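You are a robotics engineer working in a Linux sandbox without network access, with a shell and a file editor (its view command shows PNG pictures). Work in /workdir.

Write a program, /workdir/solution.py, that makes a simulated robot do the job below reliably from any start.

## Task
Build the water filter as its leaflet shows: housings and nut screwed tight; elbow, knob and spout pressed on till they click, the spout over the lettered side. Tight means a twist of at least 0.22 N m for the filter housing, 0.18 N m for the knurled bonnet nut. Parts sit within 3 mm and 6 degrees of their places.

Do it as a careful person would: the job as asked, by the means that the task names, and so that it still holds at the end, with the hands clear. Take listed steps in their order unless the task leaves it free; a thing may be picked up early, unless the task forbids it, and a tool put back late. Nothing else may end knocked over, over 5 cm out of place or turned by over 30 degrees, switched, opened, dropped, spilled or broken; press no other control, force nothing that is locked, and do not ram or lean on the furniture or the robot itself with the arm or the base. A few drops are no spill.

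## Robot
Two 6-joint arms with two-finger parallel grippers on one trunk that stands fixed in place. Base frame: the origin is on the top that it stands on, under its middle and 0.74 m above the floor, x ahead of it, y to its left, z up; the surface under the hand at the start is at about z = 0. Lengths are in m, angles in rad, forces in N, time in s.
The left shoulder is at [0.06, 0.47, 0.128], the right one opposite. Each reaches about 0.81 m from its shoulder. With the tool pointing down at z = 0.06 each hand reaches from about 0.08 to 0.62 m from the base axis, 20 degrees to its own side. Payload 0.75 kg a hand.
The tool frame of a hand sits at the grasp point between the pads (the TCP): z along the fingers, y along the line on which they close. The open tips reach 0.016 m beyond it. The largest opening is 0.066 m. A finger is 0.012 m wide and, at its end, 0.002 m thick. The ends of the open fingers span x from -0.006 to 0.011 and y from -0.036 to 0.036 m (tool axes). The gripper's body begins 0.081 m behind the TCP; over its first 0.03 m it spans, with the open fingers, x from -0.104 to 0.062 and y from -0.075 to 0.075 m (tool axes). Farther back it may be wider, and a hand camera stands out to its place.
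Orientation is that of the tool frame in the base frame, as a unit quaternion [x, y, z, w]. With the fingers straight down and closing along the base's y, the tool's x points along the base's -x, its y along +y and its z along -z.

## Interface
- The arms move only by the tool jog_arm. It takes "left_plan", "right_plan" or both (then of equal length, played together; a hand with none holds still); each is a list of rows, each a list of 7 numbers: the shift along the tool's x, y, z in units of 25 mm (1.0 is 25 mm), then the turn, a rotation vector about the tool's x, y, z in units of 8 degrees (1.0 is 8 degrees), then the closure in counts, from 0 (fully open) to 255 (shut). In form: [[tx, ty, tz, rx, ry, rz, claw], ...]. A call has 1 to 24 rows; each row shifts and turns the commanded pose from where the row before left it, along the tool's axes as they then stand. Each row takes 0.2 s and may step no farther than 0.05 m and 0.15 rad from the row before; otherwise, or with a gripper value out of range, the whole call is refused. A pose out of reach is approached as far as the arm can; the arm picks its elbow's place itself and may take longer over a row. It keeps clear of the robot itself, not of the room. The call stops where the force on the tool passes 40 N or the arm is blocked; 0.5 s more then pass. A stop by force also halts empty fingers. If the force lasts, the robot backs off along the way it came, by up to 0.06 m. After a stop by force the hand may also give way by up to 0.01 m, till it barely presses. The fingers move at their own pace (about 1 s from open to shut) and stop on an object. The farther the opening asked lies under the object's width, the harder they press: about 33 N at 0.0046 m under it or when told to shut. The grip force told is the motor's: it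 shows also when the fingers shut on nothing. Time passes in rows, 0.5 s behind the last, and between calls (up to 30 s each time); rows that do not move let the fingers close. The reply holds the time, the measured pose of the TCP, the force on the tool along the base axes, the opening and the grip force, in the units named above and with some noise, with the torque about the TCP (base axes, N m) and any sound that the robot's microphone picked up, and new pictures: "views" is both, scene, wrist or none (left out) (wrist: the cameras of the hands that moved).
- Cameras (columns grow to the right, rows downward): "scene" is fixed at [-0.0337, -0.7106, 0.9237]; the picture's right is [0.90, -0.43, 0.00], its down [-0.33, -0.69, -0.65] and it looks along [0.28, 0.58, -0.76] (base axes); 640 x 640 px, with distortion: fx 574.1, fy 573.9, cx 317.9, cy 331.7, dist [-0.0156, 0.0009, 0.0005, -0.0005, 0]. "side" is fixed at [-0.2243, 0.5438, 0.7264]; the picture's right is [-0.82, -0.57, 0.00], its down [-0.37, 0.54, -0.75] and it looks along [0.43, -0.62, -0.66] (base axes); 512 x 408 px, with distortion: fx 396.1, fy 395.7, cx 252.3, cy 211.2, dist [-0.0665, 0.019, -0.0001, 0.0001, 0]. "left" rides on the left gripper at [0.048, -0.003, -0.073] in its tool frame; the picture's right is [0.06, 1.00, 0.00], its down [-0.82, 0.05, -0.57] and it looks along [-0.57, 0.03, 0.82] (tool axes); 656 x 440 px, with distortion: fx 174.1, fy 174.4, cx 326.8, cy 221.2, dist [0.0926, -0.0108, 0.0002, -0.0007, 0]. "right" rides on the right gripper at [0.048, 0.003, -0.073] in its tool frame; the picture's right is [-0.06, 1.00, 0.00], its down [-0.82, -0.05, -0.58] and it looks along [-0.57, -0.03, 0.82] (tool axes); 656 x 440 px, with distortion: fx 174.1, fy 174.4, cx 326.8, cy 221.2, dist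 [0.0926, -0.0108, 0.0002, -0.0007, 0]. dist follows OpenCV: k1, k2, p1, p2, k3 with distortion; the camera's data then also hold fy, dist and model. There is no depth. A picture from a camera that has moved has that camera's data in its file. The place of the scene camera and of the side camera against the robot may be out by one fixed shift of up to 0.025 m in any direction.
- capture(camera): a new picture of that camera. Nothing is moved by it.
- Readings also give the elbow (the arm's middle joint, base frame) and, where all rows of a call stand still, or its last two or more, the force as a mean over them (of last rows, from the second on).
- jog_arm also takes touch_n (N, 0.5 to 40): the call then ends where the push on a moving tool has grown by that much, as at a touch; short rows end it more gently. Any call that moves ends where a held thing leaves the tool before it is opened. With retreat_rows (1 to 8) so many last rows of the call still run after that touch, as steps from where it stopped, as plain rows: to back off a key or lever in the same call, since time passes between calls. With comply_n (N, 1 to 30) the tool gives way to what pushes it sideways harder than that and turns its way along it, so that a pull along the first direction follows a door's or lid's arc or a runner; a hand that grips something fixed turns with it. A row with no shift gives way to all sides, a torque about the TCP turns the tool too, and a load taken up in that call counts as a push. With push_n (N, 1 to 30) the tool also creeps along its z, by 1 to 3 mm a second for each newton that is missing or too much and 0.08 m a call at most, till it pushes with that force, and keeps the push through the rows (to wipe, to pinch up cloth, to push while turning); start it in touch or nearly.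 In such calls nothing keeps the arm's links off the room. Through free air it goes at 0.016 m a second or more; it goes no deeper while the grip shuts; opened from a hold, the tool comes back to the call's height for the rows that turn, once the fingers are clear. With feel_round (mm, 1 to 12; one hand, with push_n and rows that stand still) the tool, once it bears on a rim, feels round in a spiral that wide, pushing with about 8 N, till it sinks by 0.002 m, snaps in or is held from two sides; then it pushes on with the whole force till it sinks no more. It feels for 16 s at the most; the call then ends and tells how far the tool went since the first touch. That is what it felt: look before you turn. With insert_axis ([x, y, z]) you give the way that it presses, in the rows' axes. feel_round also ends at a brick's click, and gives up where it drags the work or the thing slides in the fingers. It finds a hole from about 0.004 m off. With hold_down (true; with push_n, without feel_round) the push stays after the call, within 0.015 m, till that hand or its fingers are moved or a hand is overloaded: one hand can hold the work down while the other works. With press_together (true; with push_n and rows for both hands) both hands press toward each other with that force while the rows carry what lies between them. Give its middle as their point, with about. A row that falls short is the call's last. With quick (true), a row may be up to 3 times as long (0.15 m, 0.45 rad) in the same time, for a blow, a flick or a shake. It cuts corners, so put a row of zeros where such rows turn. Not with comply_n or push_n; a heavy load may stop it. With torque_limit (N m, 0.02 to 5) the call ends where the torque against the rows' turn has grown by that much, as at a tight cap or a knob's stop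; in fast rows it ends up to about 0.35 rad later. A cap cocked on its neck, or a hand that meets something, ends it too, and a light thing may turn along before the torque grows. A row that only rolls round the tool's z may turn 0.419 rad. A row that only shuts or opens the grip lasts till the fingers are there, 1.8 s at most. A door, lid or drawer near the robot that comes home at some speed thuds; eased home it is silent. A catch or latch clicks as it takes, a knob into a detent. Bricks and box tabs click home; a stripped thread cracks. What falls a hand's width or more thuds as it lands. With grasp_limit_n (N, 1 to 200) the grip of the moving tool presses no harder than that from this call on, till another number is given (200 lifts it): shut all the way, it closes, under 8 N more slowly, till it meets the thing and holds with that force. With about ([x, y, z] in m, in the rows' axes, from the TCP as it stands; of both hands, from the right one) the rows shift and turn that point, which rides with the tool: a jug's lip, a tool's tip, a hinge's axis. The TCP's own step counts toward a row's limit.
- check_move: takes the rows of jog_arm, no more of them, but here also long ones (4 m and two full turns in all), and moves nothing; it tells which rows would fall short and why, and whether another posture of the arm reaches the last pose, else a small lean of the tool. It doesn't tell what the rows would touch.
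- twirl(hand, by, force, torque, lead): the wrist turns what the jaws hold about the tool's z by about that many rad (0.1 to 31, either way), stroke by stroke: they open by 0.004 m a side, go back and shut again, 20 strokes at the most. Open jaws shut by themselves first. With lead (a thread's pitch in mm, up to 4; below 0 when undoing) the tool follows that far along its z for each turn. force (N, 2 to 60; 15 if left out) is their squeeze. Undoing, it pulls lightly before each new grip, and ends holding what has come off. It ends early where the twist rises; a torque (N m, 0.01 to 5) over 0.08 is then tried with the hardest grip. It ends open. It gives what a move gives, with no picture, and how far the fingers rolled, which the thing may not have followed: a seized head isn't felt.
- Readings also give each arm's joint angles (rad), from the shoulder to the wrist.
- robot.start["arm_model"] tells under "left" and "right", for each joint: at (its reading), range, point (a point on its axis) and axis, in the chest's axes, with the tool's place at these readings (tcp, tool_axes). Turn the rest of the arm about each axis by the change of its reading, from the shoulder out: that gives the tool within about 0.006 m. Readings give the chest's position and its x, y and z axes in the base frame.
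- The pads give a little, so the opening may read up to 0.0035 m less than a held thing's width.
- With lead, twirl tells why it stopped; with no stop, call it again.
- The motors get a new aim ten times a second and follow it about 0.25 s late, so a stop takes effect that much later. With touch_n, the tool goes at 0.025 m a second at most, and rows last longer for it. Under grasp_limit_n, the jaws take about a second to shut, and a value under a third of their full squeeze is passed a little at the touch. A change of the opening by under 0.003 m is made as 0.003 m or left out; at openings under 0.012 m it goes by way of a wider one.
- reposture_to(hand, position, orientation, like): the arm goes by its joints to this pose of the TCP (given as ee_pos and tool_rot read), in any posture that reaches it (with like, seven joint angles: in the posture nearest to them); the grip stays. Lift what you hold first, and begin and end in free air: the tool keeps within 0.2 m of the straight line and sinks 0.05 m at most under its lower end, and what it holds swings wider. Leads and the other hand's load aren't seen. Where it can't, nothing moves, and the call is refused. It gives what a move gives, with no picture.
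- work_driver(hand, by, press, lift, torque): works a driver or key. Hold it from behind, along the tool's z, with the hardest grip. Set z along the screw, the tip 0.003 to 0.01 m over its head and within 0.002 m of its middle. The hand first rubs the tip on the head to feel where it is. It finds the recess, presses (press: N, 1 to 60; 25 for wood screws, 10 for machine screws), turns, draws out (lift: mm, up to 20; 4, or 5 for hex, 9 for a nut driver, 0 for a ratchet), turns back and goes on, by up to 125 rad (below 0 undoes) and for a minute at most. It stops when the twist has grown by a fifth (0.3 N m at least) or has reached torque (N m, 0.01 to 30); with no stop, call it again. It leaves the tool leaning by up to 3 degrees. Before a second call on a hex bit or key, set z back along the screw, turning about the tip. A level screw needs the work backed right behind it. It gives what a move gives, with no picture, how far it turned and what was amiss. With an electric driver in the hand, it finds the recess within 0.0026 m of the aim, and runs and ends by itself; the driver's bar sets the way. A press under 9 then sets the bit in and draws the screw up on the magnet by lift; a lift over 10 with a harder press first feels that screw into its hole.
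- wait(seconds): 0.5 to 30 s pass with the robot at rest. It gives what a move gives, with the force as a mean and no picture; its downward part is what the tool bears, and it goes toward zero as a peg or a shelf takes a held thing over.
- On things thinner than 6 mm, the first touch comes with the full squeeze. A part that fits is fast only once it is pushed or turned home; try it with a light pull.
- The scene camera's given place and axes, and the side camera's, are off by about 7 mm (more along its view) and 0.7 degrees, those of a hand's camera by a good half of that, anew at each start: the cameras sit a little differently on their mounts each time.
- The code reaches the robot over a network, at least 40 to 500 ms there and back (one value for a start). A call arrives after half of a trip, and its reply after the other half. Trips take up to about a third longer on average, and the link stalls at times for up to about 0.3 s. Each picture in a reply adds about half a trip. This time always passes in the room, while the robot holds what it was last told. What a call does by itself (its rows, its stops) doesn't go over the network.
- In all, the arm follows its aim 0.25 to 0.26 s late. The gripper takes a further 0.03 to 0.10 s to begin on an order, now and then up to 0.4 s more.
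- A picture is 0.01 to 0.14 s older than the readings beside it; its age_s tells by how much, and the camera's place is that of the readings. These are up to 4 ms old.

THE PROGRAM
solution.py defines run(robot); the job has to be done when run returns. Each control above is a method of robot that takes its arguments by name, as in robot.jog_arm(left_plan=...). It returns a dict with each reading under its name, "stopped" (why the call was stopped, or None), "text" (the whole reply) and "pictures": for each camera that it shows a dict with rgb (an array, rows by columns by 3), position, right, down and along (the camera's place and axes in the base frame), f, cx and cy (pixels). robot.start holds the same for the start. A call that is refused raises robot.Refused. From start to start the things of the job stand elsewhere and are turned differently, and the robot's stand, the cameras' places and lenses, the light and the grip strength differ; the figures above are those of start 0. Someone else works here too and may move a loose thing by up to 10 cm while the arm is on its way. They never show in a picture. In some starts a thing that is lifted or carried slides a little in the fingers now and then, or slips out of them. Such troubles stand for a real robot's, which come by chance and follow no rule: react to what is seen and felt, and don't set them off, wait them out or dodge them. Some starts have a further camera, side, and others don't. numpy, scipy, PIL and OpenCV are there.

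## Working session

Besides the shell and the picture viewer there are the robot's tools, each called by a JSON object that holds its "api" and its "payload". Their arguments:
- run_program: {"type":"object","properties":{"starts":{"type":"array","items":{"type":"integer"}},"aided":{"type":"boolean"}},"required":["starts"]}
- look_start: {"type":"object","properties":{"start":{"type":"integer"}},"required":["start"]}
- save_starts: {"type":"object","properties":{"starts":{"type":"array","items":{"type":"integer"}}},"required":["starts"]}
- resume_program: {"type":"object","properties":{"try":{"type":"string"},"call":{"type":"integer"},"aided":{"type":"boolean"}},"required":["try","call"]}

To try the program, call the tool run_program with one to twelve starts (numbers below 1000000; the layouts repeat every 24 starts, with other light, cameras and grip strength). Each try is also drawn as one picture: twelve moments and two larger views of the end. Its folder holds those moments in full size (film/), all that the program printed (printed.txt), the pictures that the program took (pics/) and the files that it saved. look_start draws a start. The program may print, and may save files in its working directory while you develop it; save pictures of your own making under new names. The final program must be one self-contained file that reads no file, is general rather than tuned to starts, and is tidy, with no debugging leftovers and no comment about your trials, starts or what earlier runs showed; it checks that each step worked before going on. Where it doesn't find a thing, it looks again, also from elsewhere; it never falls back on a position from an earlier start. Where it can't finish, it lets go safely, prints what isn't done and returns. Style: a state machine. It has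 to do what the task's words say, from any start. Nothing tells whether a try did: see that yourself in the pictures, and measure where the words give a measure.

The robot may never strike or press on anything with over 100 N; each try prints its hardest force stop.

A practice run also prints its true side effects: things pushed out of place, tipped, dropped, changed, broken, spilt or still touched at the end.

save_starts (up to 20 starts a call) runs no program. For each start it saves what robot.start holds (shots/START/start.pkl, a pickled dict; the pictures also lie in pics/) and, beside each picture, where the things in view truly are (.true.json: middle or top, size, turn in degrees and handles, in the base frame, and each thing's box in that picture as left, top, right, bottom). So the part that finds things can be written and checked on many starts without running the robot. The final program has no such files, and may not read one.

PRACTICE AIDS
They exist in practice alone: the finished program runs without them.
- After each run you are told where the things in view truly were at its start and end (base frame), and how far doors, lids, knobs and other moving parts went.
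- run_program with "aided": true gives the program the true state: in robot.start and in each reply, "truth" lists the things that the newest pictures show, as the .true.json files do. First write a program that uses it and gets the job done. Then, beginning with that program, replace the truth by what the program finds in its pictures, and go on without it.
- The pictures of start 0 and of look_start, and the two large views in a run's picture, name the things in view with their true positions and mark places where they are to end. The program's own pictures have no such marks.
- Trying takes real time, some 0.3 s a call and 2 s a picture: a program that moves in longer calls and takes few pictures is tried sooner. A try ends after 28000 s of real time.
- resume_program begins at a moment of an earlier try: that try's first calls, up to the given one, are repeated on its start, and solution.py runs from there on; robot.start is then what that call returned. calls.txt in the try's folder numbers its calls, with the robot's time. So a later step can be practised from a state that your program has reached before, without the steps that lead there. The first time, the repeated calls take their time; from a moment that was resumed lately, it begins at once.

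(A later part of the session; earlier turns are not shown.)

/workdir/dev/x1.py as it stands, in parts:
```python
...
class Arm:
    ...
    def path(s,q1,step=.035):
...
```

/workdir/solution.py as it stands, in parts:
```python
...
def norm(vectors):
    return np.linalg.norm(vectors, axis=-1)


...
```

{"api": "run_program", "payload": {"starts": [146,147,148,149,150,151,152,153,154,155]}}

```text
start 146: the program ran to its end; ended at 1869 s after 989 calls; force stops 1, the hardest at 40 N; side effects: none; picture: runs/055_start146/film.png
truly, at the start (base frame, m): filter base middle [0.151, -0.059, 0.028], turned -89.0 degrees; green check valve middle [0.256, 0.154, 0.006], turned -74.0 degrees; red gasket middle [0.053, 0.255, 0.014], turned -75.0 degrees; pleated sediment cartridge middle [0.161, 0.22, 0.043], turned -129.0 degrees; cartridge stopper middle [0.251, -0.382, 0.024], turned -100.0 degrees; red gasket middle [0.077, 0.166, 0.014], turned -75.0 degrees; carbon cartridge middle [0.327, 0.209, 0.043], turned -120.0 degrees; cartridge stopper middle [0.242, -0.432, 0.024], turned -100.0 degrees; brass valve core middle [0.061, -0.29, 0.023], turned -115.0 degrees; spout collar middle [0.024, -0.171, 0.008], turned -125.0 degrees; inlet elbow middle [0.263, -0.316, 0.029], turned -100.0 degrees; filter housing middle [0.368, 0.132, 0.065], turned -65.0 degrees; filter housing middle [0.419, 0.231, 0.065], turned -118.0 degrees; knurled bonnet nut middle [0.308, -0.176, 0.007], turned -77.0 degrees; blue tap knob middle [0.355, -0.369, 0.012], turned -112.0 degrees; gooseneck spout middle [0.211, -0.482, 0.072], turned -100.0 degrees
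truly, at the end (base frame, m): filter base middle [0.151, -0.058, 0.028], turned -90.0 degrees; red gasket middle [0.15, 0.019, 0.032], turned 172.0 degrees; pleated sediment cartridge middle [0.15, 0.018, 0.087], turned -69.0 degrees; cartridge stopper middle [0.15, 0.018, 0.131], turned 48.0 degrees; red gasket middle [0.151, -0.067, 0.032], turned 171.0 degrees; carbon cartridge middle [0.151, -0.067, 0.087], turned -118.0 degrees; cartridge stopper middle [0.151, -0.067, 0.131], turned -10.0 degrees; brass valve core middle [0.151, -0.132, 0.053], turned -113.0 degrees; spout collar middle [0.151, -0.188, 0.038], turned 84.0 degrees; inlet elbow middle [0.15, 0.083, 0.061], turned -90.0 degrees; filter housing middle [0.151, -0.067, 0.1], turned -85.0 degrees; filter housing middle [0.15, 0.018, 0.1], turned -109.0 degrees; knurled bonnet nut middle [0.151, -0.132, 0.05], turned -65.0 degrees; blue tap knob middle [0.151, -0.132, 0.078], turned -52.0 degrees; gooseneck spout middle [0.13, -0.189, 0.096], turned -88.0 degrees; fittings rack middle [0.246, -0.397, 0.011], turned -100.0 degrees
The housing is tight: the twist read 0.58 N m.
The housing is tight: the twist read 0.44 N m.
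The bonnet nut is tight: the twist read 0.40 N m.
The filter is built.

start 147: the program ran to its end; ended at 1421 s after 978 calls; force stops 0; side effects: none; picture: runs/055_start147/film.png
truly, at the start (base frame, m): filter base middle [0.147, -0.069, 0.028], turned -91.0 degrees; green check valve middle [0.039, 0.13, 0.006], turned -90.0 degrees; red gasket middle [0.07, 0.296, 0.014], turned -115.0 degrees; pleated sediment cartridge middle [0.218, 0.215, 0.043], turned -79.0 degrees; cartridge stopper middle [0.245, -0.352, 0.024], turned -85.0 degrees; red gasket middle [0.032, 0.212, 0.014], turned -115.0 degrees; carbon cartridge middle [0.33, 0.207, 0.043], turned -88.0 degrees; cartridge stopper middle [0.25, -0.402, 0.024], turned -85.0 degrees; brass valve core middle [0.08, -0.333, 0.023], turned -107.0 degrees; spout collar middle [0.098, -0.266, 0.008], turned -94.0 degrees; inlet elbow middle [0.239, -0.285, 0.029], turned -85.0 degrees; filter housing middle [0.279, 0.06, 0.065], turned -104.0 degrees; filter housing middle [0.327, 0.28, 0.065], turned -57.0 degrees; knurled bonnet nut middle [0.271, -0.161, 0.007], turned -90.0 degrees; blue tap knob middle [0.339, -0.319, 0.012], turned -64.0 degrees; gooseneck spout middle [0.234, -0.458, 0.072], turned -85.0 degrees
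truly, at the end (base frame, m): filter base middle [0.148, -0.069, 0.028], turned -91.0 degrees; green check valve middle [0.15, 0.065, 0.036], turned -36.0 degrees; red gasket middle [0.149, 0.006, 0.032], turned 177.0 degrees; pleated sediment cartridge middle [0.149, 0.007, 0.087], turned -19.0 degrees; cartridge stopper middle [0.147, -0.079, 0.131], turned -115.0 degrees; red gasket middle [0.148, -0.078, 0.032], turned -6.0 degrees; carbon cartridge middle [0.148, -0.078, 0.087], turned 17.0 degrees; cartridge stopper middle [0.149, 0.008, 0.131], turned 35.0 degrees; brass valve core middle [0.146, -0.143, 0.053], turned 58.0 degrees; spout collar middle [0.146, -0.199, 0.038], turned 132.0 degrees; inlet elbow middle [0.15, 0.073, 0.061], turned -91.0 degrees; filter housing middle [0.149, 0.007, 0.1], turned -49.0 degrees; filter housing middle [0.148, -0.078, 0.1], turned 57.0 degrees; knurled bonnet nut middle [0.147, -0.143, 0.05], turned -93.0 degrees; blue tap knob middle [0.146, -0.143, 0.078], turned -19.0 degrees; gooseneck spout middle [0.124, -0.199, 0.096], turned -89.0 degrees
The housing is tight: the twist read 0.44 N m.
The housing is tight: the twist read 0.46 N m.
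The bonnet nut is tight: the twist read 0.40 N m.
The filter is built.

start 148: the program ran to its end; ended at 1454 s after 968 calls; force stops 0; side effects: none; picture: runs/055_start148/film.png
truly, at the start (base frame, m): filter base middle [0.213, -0.04, 0.028], turned -90.0 degrees; green check valve middle [0.164, 0.149, 0.006], turned -78.0 degrees; red gasket middle [0.218, 0.341, 0.014], turned -85.0 degrees; pleated sediment cartridge middle [0.214, 0.157, 0.043], turned -85.0 degrees; cartridge stopper middle [0.264, -0.316, 0.024], turned -88.0 degrees; red gasket middle [0.226, 0.249, 0.014], turned -85.0 degrees; carbon cartridge middle [0.309, 0.152, 0.043], turned -78.0 degrees; cartridge stopper middle [0.266, -0.366, 0.024], turned -88.0 degrees; brass valve core middle [0.057, -0.271, 0.023], turned -68.0 degrees; spout collar middle [0.131, -0.254, 0.008], turned -120.0 degrees; inlet elbow middle [0.261, -0.249, 0.029], turned -88.0 degrees; filter housing middle [0.348, 0.052, 0.065], turned -69.0 degrees; filter housing middle [0.374, 0.273, 0.065], turned -115.0 degrees; knurled bonnet nut middle [0.358, -0.315, 0.007], turned -95.0 degrees; blue tap knob middle [0.354, -0.415, 0.012], turned -101.0 degrees; gooseneck spout middle [0.242, -0.419, 0.072], turned -91.0 degrees
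truly, at the end (base frame, m): filter base middle [0.213, -0.04, 0.028], turned -90.0 degrees; red gasket middle [0.213, 0.036, 0.032], turned 178.0 degrees; pleated sediment cartridge middle [0.214, 0.036, 0.087], turned -25.0 degrees; cartridge stopper middle [0.214, 0.037, 0.131], turned -59.0 degrees; red gasket middle [0.214, -0.048, 0.032], turned -3.0 degrees; carbon cartridge middle [0.213, -0.049, 0.087], turned 102.0 degrees; cartridge stopper middle [0.213, -0.048, 0.131], turned 4.0 degrees; brass valve core middle [0.213, -0.113, 0.053], turned -70.0 degrees; spout collar middle [0.213, -0.169, 0.038], turned 105.0 degrees; inlet elbow middle [0.213, 0.102, 0.061], turned -90.0 degrees; filter housing middle [0.213, -0.049, 0.1], turned -75.0 degrees; filter housing middle [0.213, 0.036, 0.1], turned -91.0 degrees; knurled bonnet nut middle [0.213, -0.114, 0.05], turned -81.0 degrees; blue tap knob middle [0.213, -0.113, 0.078], turned -57.0 degrees; gooseneck spout middle [0.192, -0.171, 0.096], turned -87.0 degrees; fittings rack middle [0.264, -0.331, 0.011], turned -87.0 degrees
The housing is tight: the twist read 0.56 N m.
The housing is tight: the twist read 0.57 N m.
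The bonnet nut is tight: the twist read 0.44 N m.
The filter is built.

start 149: the program ran to its end; ended at 1765 s after 952 calls; force stops 0; side effects: none; picture: runs/055_start149/film.png
truly, at the start (base frame, m): filter base middle [0.168, -0.033, 0.028], turned -78.0 degrees; green check valve middle [0.169, 0.171, 0.006], turned -89.0 degrees; red gasket middle [0.077, 0.332, 0.014], turned -75.0 degrees; pleated sediment cartridge middle [0.241, 0.218, 0.043], turned -81.0 degrees; cartridge stopper middle [0.262, -0.351, 0.024], turned -87.0 degrees; red gasket middle [0.101, 0.243, 0.014], turned -75.0 degrees; carbon cartridge middle [0.25, 0.3, 0.043], turned -71.0 degrees; cartridge stopper middle [0.265, -0.401, 0.024], turned -87.0 degrees; brass valve core middle [0.056, -0.209, 0.023], turned -118.0 degrees; spout collar middle [0.116, -0.257, 0.008], turned -88.0 degrees; inlet elbow middle [0.258, -0.283, 0.029], turned -87.0 degrees; filter housing middle [0.334, 0.068, 0.065], turned -94.0 degrees; filter housing middle [0.354, 0.154, 0.065], turned -121.0 degrees; knurled bonnet nut middle [0.37, -0.275, 0.007], turned -93.0 degrees; blue tap knob middle [0.346, -0.402, 0.012], turned -105.0 degrees; gooseneck spout middle [0.246, -0.457, 0.072], turned -87.0 degrees
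truly, at the end (base frame, m): filter base middle [0.168, -0.035, 0.028], turned -78.0 degrees; green check valve middle [0.139, 0.096, 0.036], turned -28.0 degrees; red gasket middle [0.17, -0.043, 0.033], turned 11.0 degrees; pleated sediment cartridge middle [0.152, 0.039, 0.087], turned -24.0 degrees; cartridge stopper middle [0.171, -0.044, 0.131], turned -91.0 degrees; red gasket middle [0.152, 0.04, 0.033], turned -169.0 degrees; carbon cartridge middle [0.17, -0.044, 0.087], turned -165.0 degrees; cartridge stopper middle [0.152, 0.039, 0.131], turned 30.0 degrees; spout collar middle [0.197, -0.162, 0.038], turned 149.0 degrees; inlet elbow middle [0.138, 0.103, 0.061], turned -78.0 degrees; filter housing middle [0.152, 0.039, 0.1], turned -41.0 degrees; filter housing middle [0.17, -0.044, 0.1], turned 156.0 degrees; knurled bonnet nut middle [0.184, -0.108, 0.05], turned -66.0 degrees; blue tap knob middle [0.184, -0.108, 0.078], turned -17.0 degrees; gooseneck spout middle [0.176, -0.167, 0.096], turned -76.0 degrees; fittings rack middle [0.261, -0.366, 0.011], turned -87.0 degrees
The housing is tight: the twist read 0.50 N m.
The housing is tight: the twist read 0.61 N m.
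The bonnet nut is tight: the twist read 0.41 N m.
The filter is built.

start 150: the program ran to its end; ended at 1585 s after 1053 calls; force stops 0; side effects: none; picture: runs/055_start150/film.png
truly, at the start (base frame, m): filter base middle [0.194, -0.031, 0.028], turned -84.0 degrees; green check valve middle [0.138, 0.184, 0.006], turned -69.0 degrees; red gasket middle [0.125, 0.347, 0.014], turned -107.0 degrees; pleated sediment cartridge middle [0.248, 0.187, 0.043], turned -98.0 degrees; cartridge stopper middle [0.259, -0.348, 0.024], turned -78.0 degrees; red gasket middle [0.099, 0.259, 0.014], turned -107.0 degrees; carbon cartridge middle [0.263, 0.297, 0.043], turned -58.0 degrees; cartridge stopper middle [0.264, -0.399, 0.024], turned -76.0 degrees; brass valve core middle [0.063, -0.193, 0.023], turned -80.0 degrees; spout collar middle [0.022, -0.25, 0.008], turned -57.0 degrees; inlet elbow middle [0.255, -0.281, 0.029], turned -87.0 degrees; filter housing middle [0.354, 0.106, 0.065], turned -103.0 degrees; filter housing middle [0.367, 0.241, 0.065], turned -82.0 degrees; knurled bonnet nut middle [0.337, -0.216, 0.007], turned -86.0 degrees; blue tap knob middle [0.348, -0.3, 0.012], turned -70.0 degrees; gooseneck spout middle [0.247, -0.455, 0.072], turned -86.0 degrees
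truly, at the end (base frame, m): filter base middle [0.192, -0.027, 0.028], turned -84.0 degrees; green check valve middle [0.177, 0.106, 0.036], turned 26.0 degrees; red gasket middle [0.183, 0.048, 0.032], turned 153.0 degrees; pleated sediment cartridge middle [0.184, 0.048, 0.087], turned -36.0 degrees; cartridge stopper middle [0.193, -0.036, 0.131], turned -99.0 degrees; red gasket middle [0.193, -0.035, 0.033], turned 0.0 degrees; carbon cartridge middle [0.194, -0.036, 0.087], turned -67.0 degrees; cartridge stopper middle [0.184, 0.049, 0.131], turned 65.0 degrees; brass valve core middle [0.201, -0.101, 0.053], turned -98.0 degrees; spout collar middle [0.207, -0.157, 0.038], turned 141.0 degrees; inlet elbow middle [0.177, 0.113, 0.061], turned -83.0 degrees; filter housing middle [0.193, -0.036, 0.1], turned -101.0 degrees; filter housing middle [0.184, 0.048, 0.1], turned -52.0 degrees; knurled bonnet nut middle [0.201, -0.101, 0.05], turned -86.0 degrees; blue tap knob middle [0.201, -0.101, 0.078], turned -19.0 degrees; gooseneck spout middle [0.186, -0.159, 0.096], turned -83.0 degrees
check valve, approach: it is not where it was
housing, insert: it has given way in the fingers
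The housing is tight: the twist read 0.52 N m.
The housing is tight: the twist read 0.56 N m.
The bonnet nut is tight: the twist read 0.48 N m.
The filter is built.

start 151: the program ran to its end; ended at 1587 s after 978 calls; force stops 0; side effects: none; picture: runs/055_start151/film.png
truly, at the start (base frame, m): filter base middle [0.185, -0.054, 0.028], turned -86.0 degrees; green check valve middle [0.111, 0.176, 0.006], turned -57.0 degrees; red gasket middle [0.156, 0.348, 0.014], turned -92.0 degrees; pleated sediment cartridge middle [0.152, 0.189, 0.043], turned -92.0 degrees; cartridge stopper middle [0.203, -0.363, 0.024], turned -89.0 degrees; red gasket middle [0.153, 0.256, 0.014], turned -92.0 degrees; carbon cartridge middle [0.242, 0.258, 0.043], turned -115.0 degrees; cartridge stopper middle [0.204, -0.413, 0.024], turned -89.0 degrees; brass valve core middle [0.026, -0.191, 0.023], turned -58.0 degrees; spout collar middle [0.088, -0.199, 0.008], turned -107.0 degrees; inlet elbow middle [0.201, -0.296, 0.029], turned -89.0 degrees; filter housing middle [0.33, 0.141, 0.065], turned -111.0 degrees; filter housing middle [0.355, 0.295, 0.065], turned -83.0 degrees; knurled bonnet nut middle [0.409, -0.158, 0.007], turned -52.0 degrees; blue tap knob middle [0.307, -0.407, 0.012], turned -101.0 degrees; gooseneck spout middle [0.184, -0.468, 0.072], turned -89.0 degrees
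truly, at the end (base frame, m): filter base middle [0.184, -0.053, 0.028], turned -86.0 degrees; green check valve middle [0.176, 0.08, 0.036], turned 83.0 degrees; red gasket middle [0.179, 0.023, 0.033], turned 171.0 degrees; pleated sediment cartridge middle [0.18, 0.022, 0.087], turned -14.0 degrees; cartridge stopper middle [0.185, -0.063, 0.131], turned -116.0 degrees; red gasket middle [0.184, -0.062, 0.032], turned 177.0 degrees; carbon cartridge middle [0.185, -0.062, 0.087], turned -112.0 degrees; cartridge stopper middle [0.179, 0.022, 0.131], turned 79.0 degrees; brass valve core middle [0.189, -0.127, 0.053], turned -53.0 degrees; spout collar middle [0.193, -0.183, 0.038], turned 108.0 degrees; inlet elbow middle [0.175, 0.088, 0.061], turned -86.0 degrees; filter housing middle [0.185, -0.062, 0.1], turned -139.0 degrees; filter housing middle [0.18, 0.022, 0.1], turned -54.0 degrees; knurled bonnet nut middle [0.189, -0.127, 0.05], turned 24.0 degrees; blue tap knob middle [0.189, -0.127, 0.078], turned -37.0 degrees; gooseneck spout middle [0.171, -0.185, 0.096], turned -84.0 degrees
The housing is tight: the twist read 0.45 N m.
The housing is tight: the twist read 0.42 N m.
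bonnet nut, approach: it is not where it was
The bonnet nut is tight: the twist read 0.43 N m.
The filter is built.

start 152: the program ran to its end; ended at 1725 s after 990 calls; force stops 1, the hardest at 52 N; side effects: none; picture: runs/055_start152/film.png
truly, at the start (base frame, m): filter base middle [0.143, -0.05, 0.028], turned -89.0 degrees; green check valve middle [0.163, 0.191, 0.006], turned -93.0 degrees; red gasket middle [0.088, 0.283, 0.014], turned -97.0 degrees; pleated sediment cartridge middle [0.273, 0.077, 0.043], turned -125.0 degrees; cartridge stopper middle [0.268, -0.328, 0.024], turned -91.0 degrees; red gasket middle [0.076, 0.192, 0.014], turned -97.0 degrees; carbon cartridge middle [0.242, 0.282, 0.043], turned -70.0 degrees; cartridge stopper middle [0.267, -0.378, 0.024], turned -91.0 degrees; brass valve core middle [0.093, -0.324, 0.023], turned -77.0 degrees; spout collar middle [0.155, -0.285, 0.008], turned -110.0 degrees; inlet elbow middle [0.269, -0.261, 0.029], turned -91.0 degrees; filter housing middle [0.358, 0.135, 0.065], turned -74.0 degrees; filter housing middle [0.341, 0.237, 0.065], turned -86.0 degrees; knurled bonnet nut middle [0.371, -0.253, 0.007], turned -105.0 degrees; blue tap knob middle [0.355, -0.415, 0.012], turned -106.0 degrees; gooseneck spout middle [0.24, -0.432, 0.072], turned -95.0 degrees
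truly, at the end (base frame, m): filter base middle [0.143, -0.05, 0.028], turned -90.0 degrees; green check valve middle [0.142, 0.084, 0.036], turned -2.0 degrees; red gasket middle [0.142, 0.027, 0.032], turned -165.0 degrees; pleated sediment cartridge middle [0.143, 0.026, 0.087], turned -65.0 degrees; cartridge stopper middle [0.143, -0.059, 0.131], turned -119.0 degrees; red gasket middle [0.143, -0.058, 0.032], turned -1.0 degrees; carbon cartridge middle [0.143, -0.059, 0.087], turned 97.0 degrees; cartridge stopper middle [0.143, 0.027, 0.131], turned 0.0 degrees; brass valve core middle [0.143, -0.124, 0.053], turned 119.0 degrees; spout collar middle [0.145, -0.18, 0.038], turned 120.0 degrees; inlet elbow middle [0.142, 0.092, 0.061], turned -90.0 degrees; filter housing middle [0.143, -0.059, 0.1], turned -79.0 degrees; filter housing middle [0.142, 0.026, 0.1], turned -60.0 degrees; knurled bonnet nut middle [0.143, -0.124, 0.05], turned -91.0 degrees; blue tap knob middle [0.143, -0.124, 0.078], turned -14.0 degrees; gooseneck spout middle [0.123, -0.179, 0.096], turned -93.0 degrees
elbow, release: stopped in row 2 (left hand): the force on the tool passed its limit at 52
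The housing is tight: the twist read 0.46 N m.
The housing is tight: the twist read 0.47 N m.
The bonnet nut is tight: the twist read 0.50 N m.
The filter is built.

start 153: the program ran to its end; ended at 1531 s after 983 calls; force stops 0; side effects: none; picture: runs/055_start153/film.png
truly, at the start (base frame, m): filter base middle [0.206, -0.041, 0.028], turned -92.0 degrees; green check valve middle [0.061, 0.041, 0.006], turned -80.0 degrees; red gasket middle [0.018, 0.188, 0.014], turned -73.0 degrees; pleated sediment cartridge middle [0.299, 0.188, 0.043], turned -79.0 degrees; cartridge stopper middle [0.239, -0.339, 0.024], turned -94.0 degrees; red gasket middle [0.045, 0.1, 0.014], turned -73.0 degrees; carbon cartridge middle [0.248, 0.286, 0.043], turned -106.0 degrees; cartridge stopper middle [0.241, -0.39, 0.024], turned -102.0 degrees; brass valve core middle [0.108, -0.339, 0.023], turned -68.0 degrees; spout collar middle [0.061, -0.257, 0.008], turned -111.0 degrees; inlet elbow middle [0.239, -0.272, 0.029], turned -91.0 degrees; filter housing middle [0.363, 0.083, 0.065], turned -70.0 degrees; filter housing middle [0.402, 0.191, 0.065], turned -118.0 degrees; knurled bonnet nut middle [0.428, -0.172, 0.007], turned -94.0 degrees; blue tap knob middle [0.348, -0.301, 0.012], turned -117.0 degrees; gooseneck spout middle [0.222, -0.462, 0.072], turned -52.0 degrees
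truly, at the end (base frame, m): filter base middle [0.206, -0.041, 0.028], turned -92.0 degrees; red gasket middle [0.206, -0.05, 0.032], turned -7.0 degrees; pleated sediment cartridge middle [0.209, 0.035, 0.087], turned -36.0 degrees; cartridge stopper middle [0.205, -0.049, 0.131], turned -140.0 degrees; red gasket middle [0.208, 0.036, 0.033], turned 176.0 degrees; carbon cartridge middle [0.206, -0.05, 0.087], turned -123.0 degrees; cartridge stopper middle [0.209, 0.035, 0.131], turned 109.0 degrees; spout collar middle [0.201, -0.171, 0.038], turned 98.0 degrees; inlet elbow middle [0.211, 0.101, 0.061], turned -92.0 degrees; filter housing middle [0.208, 0.035, 0.1], turned -16.0 degrees; filter housing middle [0.205, -0.05, 0.1], turned -124.0 degrees; knurled bonnet nut middle [0.203, -0.115, 0.05], turned 59.0 degrees; blue tap knob middle [0.203, -0.114, 0.078], turned -73.0 degrees; gooseneck spout middle [0.18, -0.17, 0.096], turned -91.0 degrees; fittings rack middle [0.237, -0.355, 0.011], turned -89.0 degrees; water filter leaflet middle [0.498, -0.428, 0.133], turned -86.0 degrees
The housing is tight: the twist read 0.49 N m.
The housing is tight: the twist read 0.44 N m.
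The bonnet nut is tight: the twist read 0.42 N m.
The filter is built.

start 154: the program ran to its end; ended at 1856 s after 1022 calls; force stops 0; side effects: none; picture: runs/055_start154/film.png
truly, at the start (base frame, m): filter base middle [0.215, -0.039, 0.028], turned -79.0 degrees; green check valve middle [0.24, 0.185, 0.006], turned -55.0 degrees; red gasket middle [0.039, 0.278, 0.014], turned -72.0 degrees; pleated sediment cartridge middle [0.334, 0.074, 0.043], turned -96.0 degrees; cartridge stopper middle [0.242, -0.331, 0.024], turned -81.0 degrees; red gasket middle [0.068, 0.19, 0.014], turned -72.0 degrees; carbon cartridge middle [0.298, 0.22, 0.043], turned -93.0 degrees; cartridge stopper middle [0.25, -0.381, 0.024], turned -81.0 degrees; brass valve core middle [0.133, -0.376, 0.023], turned -87.0 degrees; spout collar middle [0.091, -0.14, 0.008], turned -83.0 degrees; inlet elbow middle [0.23, -0.265, 0.029], turned -81.0 degrees; filter housing middle [0.375, 0.198, 0.065], turned -77.0 degrees; filter housing middle [0.305, 0.301, 0.065], turned -84.0 degrees; knurled bonnet nut middle [0.342, -0.27, 0.007], turned -99.0 degrees; blue tap knob middle [0.347, -0.342, 0.012], turned -87.0 degrees; gooseneck spout middle [0.232, -0.431, 0.071], turned -95.0 degrees
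truly, at the end (base frame, m): filter base middle [0.214, -0.039, 0.028], turned -79.0 degrees; red gasket middle [0.199, 0.036, 0.032], turned -172.0 degrees; pleated sediment cartridge middle [0.2, 0.036, 0.087], turned -25.0 degrees; cartridge stopper middle [0.217, -0.048, 0.131], turned -115.0 degrees; red gasket middle [0.215, -0.048, 0.032], turned 5.0 degrees; carbon cartridge middle [0.216, -0.048, 0.087], turned -81.0 degrees; cartridge stopper middle [0.2, 0.036, 0.131], turned 95.0 degrees; spout collar middle [0.24, -0.166, 0.038], turned 7.0 degrees; inlet elbow middle [0.187, 0.1, 0.061], turned -78.0 degrees; filter housing middle [0.216, -0.048, 0.1], turned 93.0 degrees; filter housing middle [0.199, 0.036, 0.1], turned -47.0 degrees; knurled bonnet nut middle [0.228, -0.111, 0.05], turned -84.0 degrees; blue tap knob middle [0.228, -0.112, 0.078], turned -36.0 degrees; gooseneck spout middle [0.219, -0.171, 0.096], turned -76.0 degrees; fittings rack middle [0.243, -0.346, 0.011], turned -81.0 degrees; water filter leaflet middle [0.496, -0.409, 0.133], turned -87.0 degrees
The housing is tight: the twist read 0.48 N m.
The housing is tight: the twist read 0.44 N m.
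The bonnet nut is tight: the twist read 0.39 N m.
collar, approach: it is not where it was
The filter is built.

start 155: the program ran to its end; ended at 1422 s after 975 calls; force stops 0; side effects: none; picture: runs/055_start155/film.png
truly, at the start (base frame, m): filter base middle [0.166, -0.03, 0.028], turned -104.0 degrees; green check valve middle [0.019, 0.086, 0.006], turned -69.0 degrees; red gasket middle [0.03, 0.29, 0.014], turned -84.0 degrees; pleated sediment cartridge middle [0.169, 0.23, 0.043], turned -79.0 degrees; cartridge stopper middle [0.249, -0.358, 0.024], turned -86.0 degrees; red gasket middle [0.04, 0.199, 0.014], turned -84.0 degrees; carbon cartridge middle [0.286, 0.281, 0.043], turned -107.0 degrees; cartridge stopper middle [0.253, -0.408, 0.024], turned -86.0 degrees; brass valve core middle [0.12, -0.349, 0.023], turned -101.0 degrees; spout collar middle [0.047, -0.174, 0.008], turned -95.0 degrees; inlet elbow middle [0.244, -0.291, 0.029], turned -86.0 degrees; filter housing middle [0.347, 0.101, 0.065], turned -104.0 degrees; filter housing middle [0.381, 0.226, 0.065], turned -112.0 degrees; knurled bonnet nut middle [0.384, -0.286, 0.007], turned -88.0 degrees; blue tap knob middle [0.36, -0.34, 0.012], turned -108.0 degrees; gooseneck spout middle [0.236, -0.464, 0.072], turned -86.0 degrees
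truly, at the end (base frame, m): filter base middle [0.166, -0.03, 0.028], turned -104.0 degrees; green check valve middle [0.199, 0.1, 0.036], turned -165.0 degrees; red gasket middle [0.165, -0.039, 0.032], turned -22.0 degrees; pleated sediment cartridge middle [0.186, 0.043, 0.087], turned -33.0 degrees; cartridge stopper middle [0.186, 0.043, 0.131], turned -55.0 degrees; red gasket middle [0.186, 0.043, 0.032], turned -49.0 degrees; carbon cartridge middle [0.164, -0.039, 0.087], turned -106.0 degrees; cartridge stopper middle [0.164, -0.039, 0.131], turned -25.0 degrees; brass valve core middle [0.148, -0.101, 0.053], turned 37.0 degrees; spout collar middle [0.134, -0.156, 0.038], turned 85.0 degrees; inlet elbow middle [0.202, 0.107, 0.061], turned -105.0 degrees; filter housing middle [0.164, -0.039, 0.1], turned -94.0 degrees; filter housing middle [0.185, 0.043, 0.1], turned -102.0 degrees; knurled bonnet nut middle [0.148, -0.102, 0.05], turned -90.0 degrees; blue tap knob middle [0.148, -0.101, 0.078], turned -62.0 degrees; gooseneck spout middle [0.113, -0.151, 0.096], turned -102.0 degrees
The housing is tight: the twist read 0.50 N m.
The housing is tight: the twist read 0.51 N m.
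The bonnet nut is tight: the twist read 0.46 N m.
The filter is built.
```

```bash
cd /workdir && cmp solution.py bak/final_055.py && echo same && cat > dev/chk55.py <<'EOF'
import numpy as np
# base (x,y,yaw); elbow, sed housing, carbon housing, nut, knob, collar, spout (x,y[,yaw])
D={146:[(151,-58,-90),(150,83,-90),(150,18),(151,-67),(151,-132),(151,-132),(151,-188),(130,-189,-88)],
147:[(148,-69,-91),(150,73,-91),(149,7),(148,-78),(147,-143),(146,-143),(146,-199),(124,-199,-89)],
148:[(213,-40,-90),(213,102,-90),(213,36),(213,-49),(213,-114),(213,-113),(213,-169),(192,-171,-87)],
149:[(168,-35,-78),(138,103,-78),(152,39),(170,-44),(184,-108),(184,-108),(197,-162),(176,-167,-76)],
150:[(192,-27,-84),(177,113,-83),(184,48),(193,-36),(201,-101),(201,-101),(207,-157),(186,-159,-83)],
151:[(184,-53,-86),(175,88,-86),(180,22),(185,-62),(189,-127),(189,-127),(193,-183),(171,-185,-84)],
152:[(143,-50,-90),(142,92,-90),(142,26),(143,-59),(143,-124),(143,-124),(145,-180),(123,-179,-93)],
153:[(206,-41,-92),(211,101,-92),(208,35),(205,-50),(203,-115),(203,-114),(201,-171),(180,-170,-91)],
154:[(214,-39,-79),(187,100,-78),(199,36),(216,-48),(228,-111),(228,-112),(240,-166),(219,-171,-76)],
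155:[(166,-30,-104),(202,107,-105),(185,43),(164,-39),(148,-102),(148,-101),(134,-156),(113,-151,-102)]}
N=np.array([(-141.7,0),(-76,0),(9,0),(74,0),(74,0),(130,0),(130,-21.3)])
for s,(b,*P) in D.items():
    a=np.radians(b[2]);R=np.array([[np.cos(a),-np.sin(a)],[np.sin(a),np.cos(a)]])
    e=np.linalg.norm((np.array([p[:2] for p in P])-b[:2])@R-N,axis=1)
    print(s,'max off %.1f mm'%e.max(),'elbow',P[0][2]-b[2],'spout',P[-1][2]-b[2])
EOF
python dev/chk55.py; ls runs/055_start146/pics | grep png | sed -n 18,42p | tr '\n' ' '
```

```text
same
146 max off 1.2 mm elbow 0 spout 2
147 max off 0.7 mm elbow 0 spout 2
148 max off 1.0 mm elbow 0 spout 3
149 max off 2.0 mm elbow 0 spout 2
150 max off 1.7 mm elbow 1 spout 1
151 max off 1.5 mm elbow 0 spout 2
152 max off 2.0 mm elbow 0 spout -3
153 max off 1.0 mm elbow 0 spout 1
154 max off 1.3 mm elbow 1 spout 3
155 max off 1.8 mm elbow -1 spout 2
057_right.png 061_right.png 065_right.png 069_right.png 072_right.png 078_right.png 082_right.png 086_right.png 093_left.png 099_left.png 1004_right.png 1007_right.png 100_left.png 1010_right.png 1014_right.png 1017_right.png 1020_right.png 1025_right.png 1030_right.png 1031_right.png 1040_right.png 1044_right.png 1047_right.png 1050_right.png 105_left.png 
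```

View /workdir/runs/055_start153/film.png

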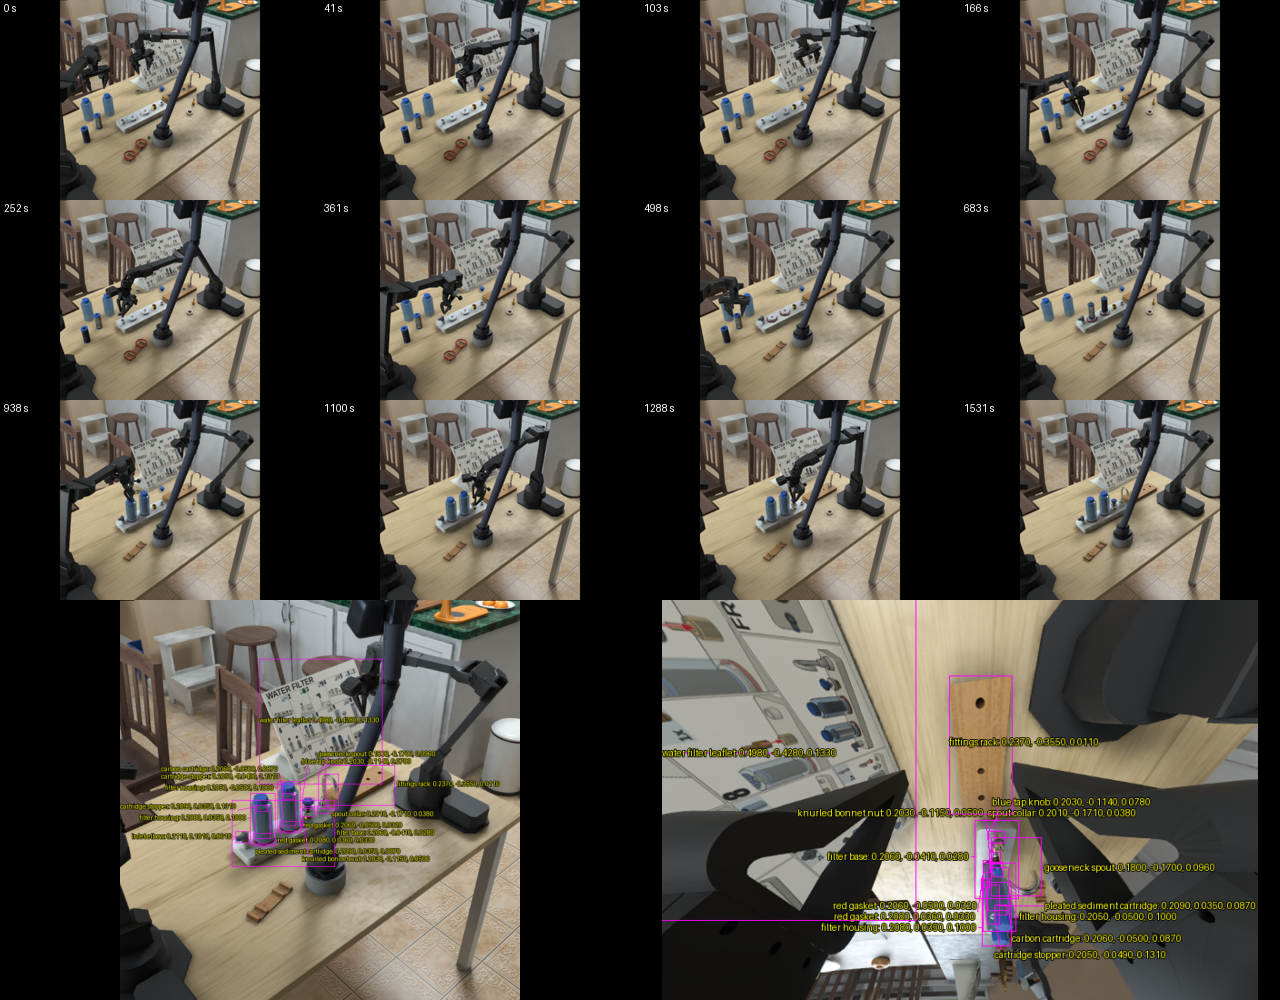

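```bash
cd /workdir && cat > dev/cv55.py <<'EOF'
import glob,cv2,numpy as np,os
rows=[]
for s in (146,148,153,154):
    F=sorted(glob.glob(f'runs/055_start{s}/pics/*_left.png'),key=lambda f:int(os.path.basename(f).split('_')[0]))
    num=lambda f:int(os.path.basename(f).split('_')[0])
    G=[]
    for f in F[:60]:
        im=cv2.imread(f);c=im[150:330,250:410];h=cv2.cvtColor(c,cv2.COLOR_BGR2HSV)
        m=(h[...,0]>45)&(h[...,0]<85)&(h[...,1]>90)&(h[...,2]>25)
        if m.sum()>25: G.append((f,m))
    T=[]
    for f,m in G[-5:]:
        y,x=np.median(np.argwhere(m),0).astype(int)+[150,250]
        t=cv2.resize(cv2.imread(f)[y-55:y+55,x-55:x+55],(220,220));cv2.putText(t,f'{s} {num(f)}',(3,14),0,.5,(0,255,255));T.append(t)
    rows.append(np.hstack(T+[np.zeros((220,220,3),np.uint8)]*(5-len(T))))
cv2.imwrite('view/a.png',np.vstack(rows))
EOF
python dev/cv55.py
```

```text
(no output)
```

View /workdir/view/a.png

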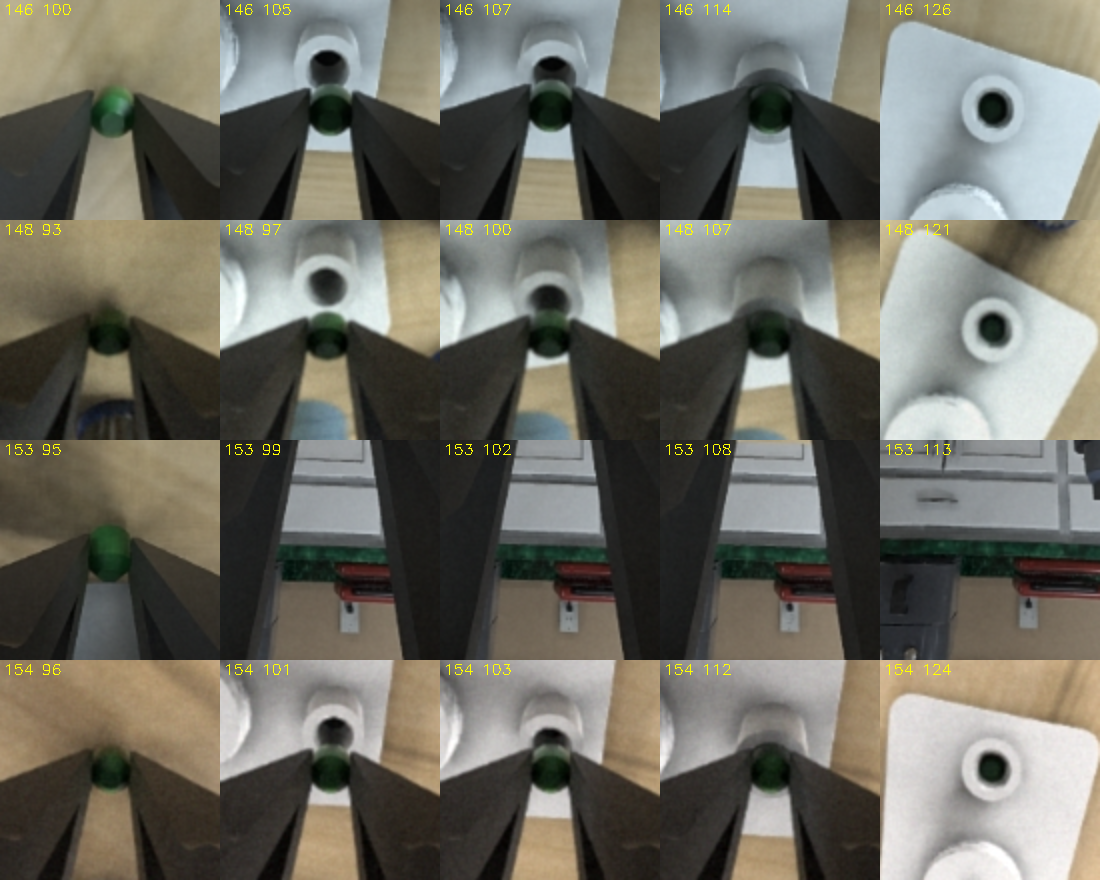

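```bash
cd /workdir && python - <<'EOF'
import glob,cv2,numpy as np,os
num=lambda f:int(os.path.basename(f).split('_')[0])
F=[f for f in sorted(glob.glob('runs/055_start153/pics/*_left.png'),key=num) if 107<num(f)<135][:5]
cv2.imwrite('view/a.png',np.hstack([cv2.convertScaleAbs(cv2.resize(cv2.imread(f)[140:280,250:390],(280,280)),alpha=1.3) for f in F]));print(F)
EOF
cmp solution.py bak/final_055.py && echo "solution.py is the version that was run"
```

```text
['runs/055_start153/pics/108_left.png', 'runs/055_start153/pics/113_left.png', 'runs/055_start153/pics/116_left.png', 'runs/055_start153/pics/119_left.png', 'runs/055_start153/pics/123_left.png']
solution.py is the version that was run
```

View /workdir/view/a.png

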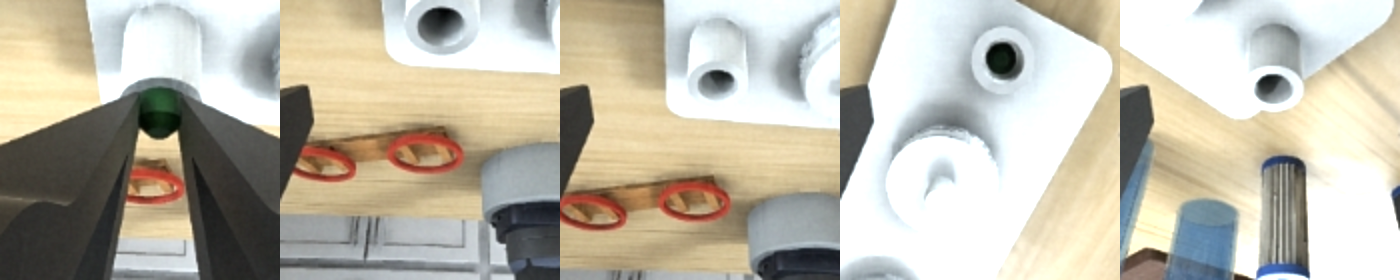

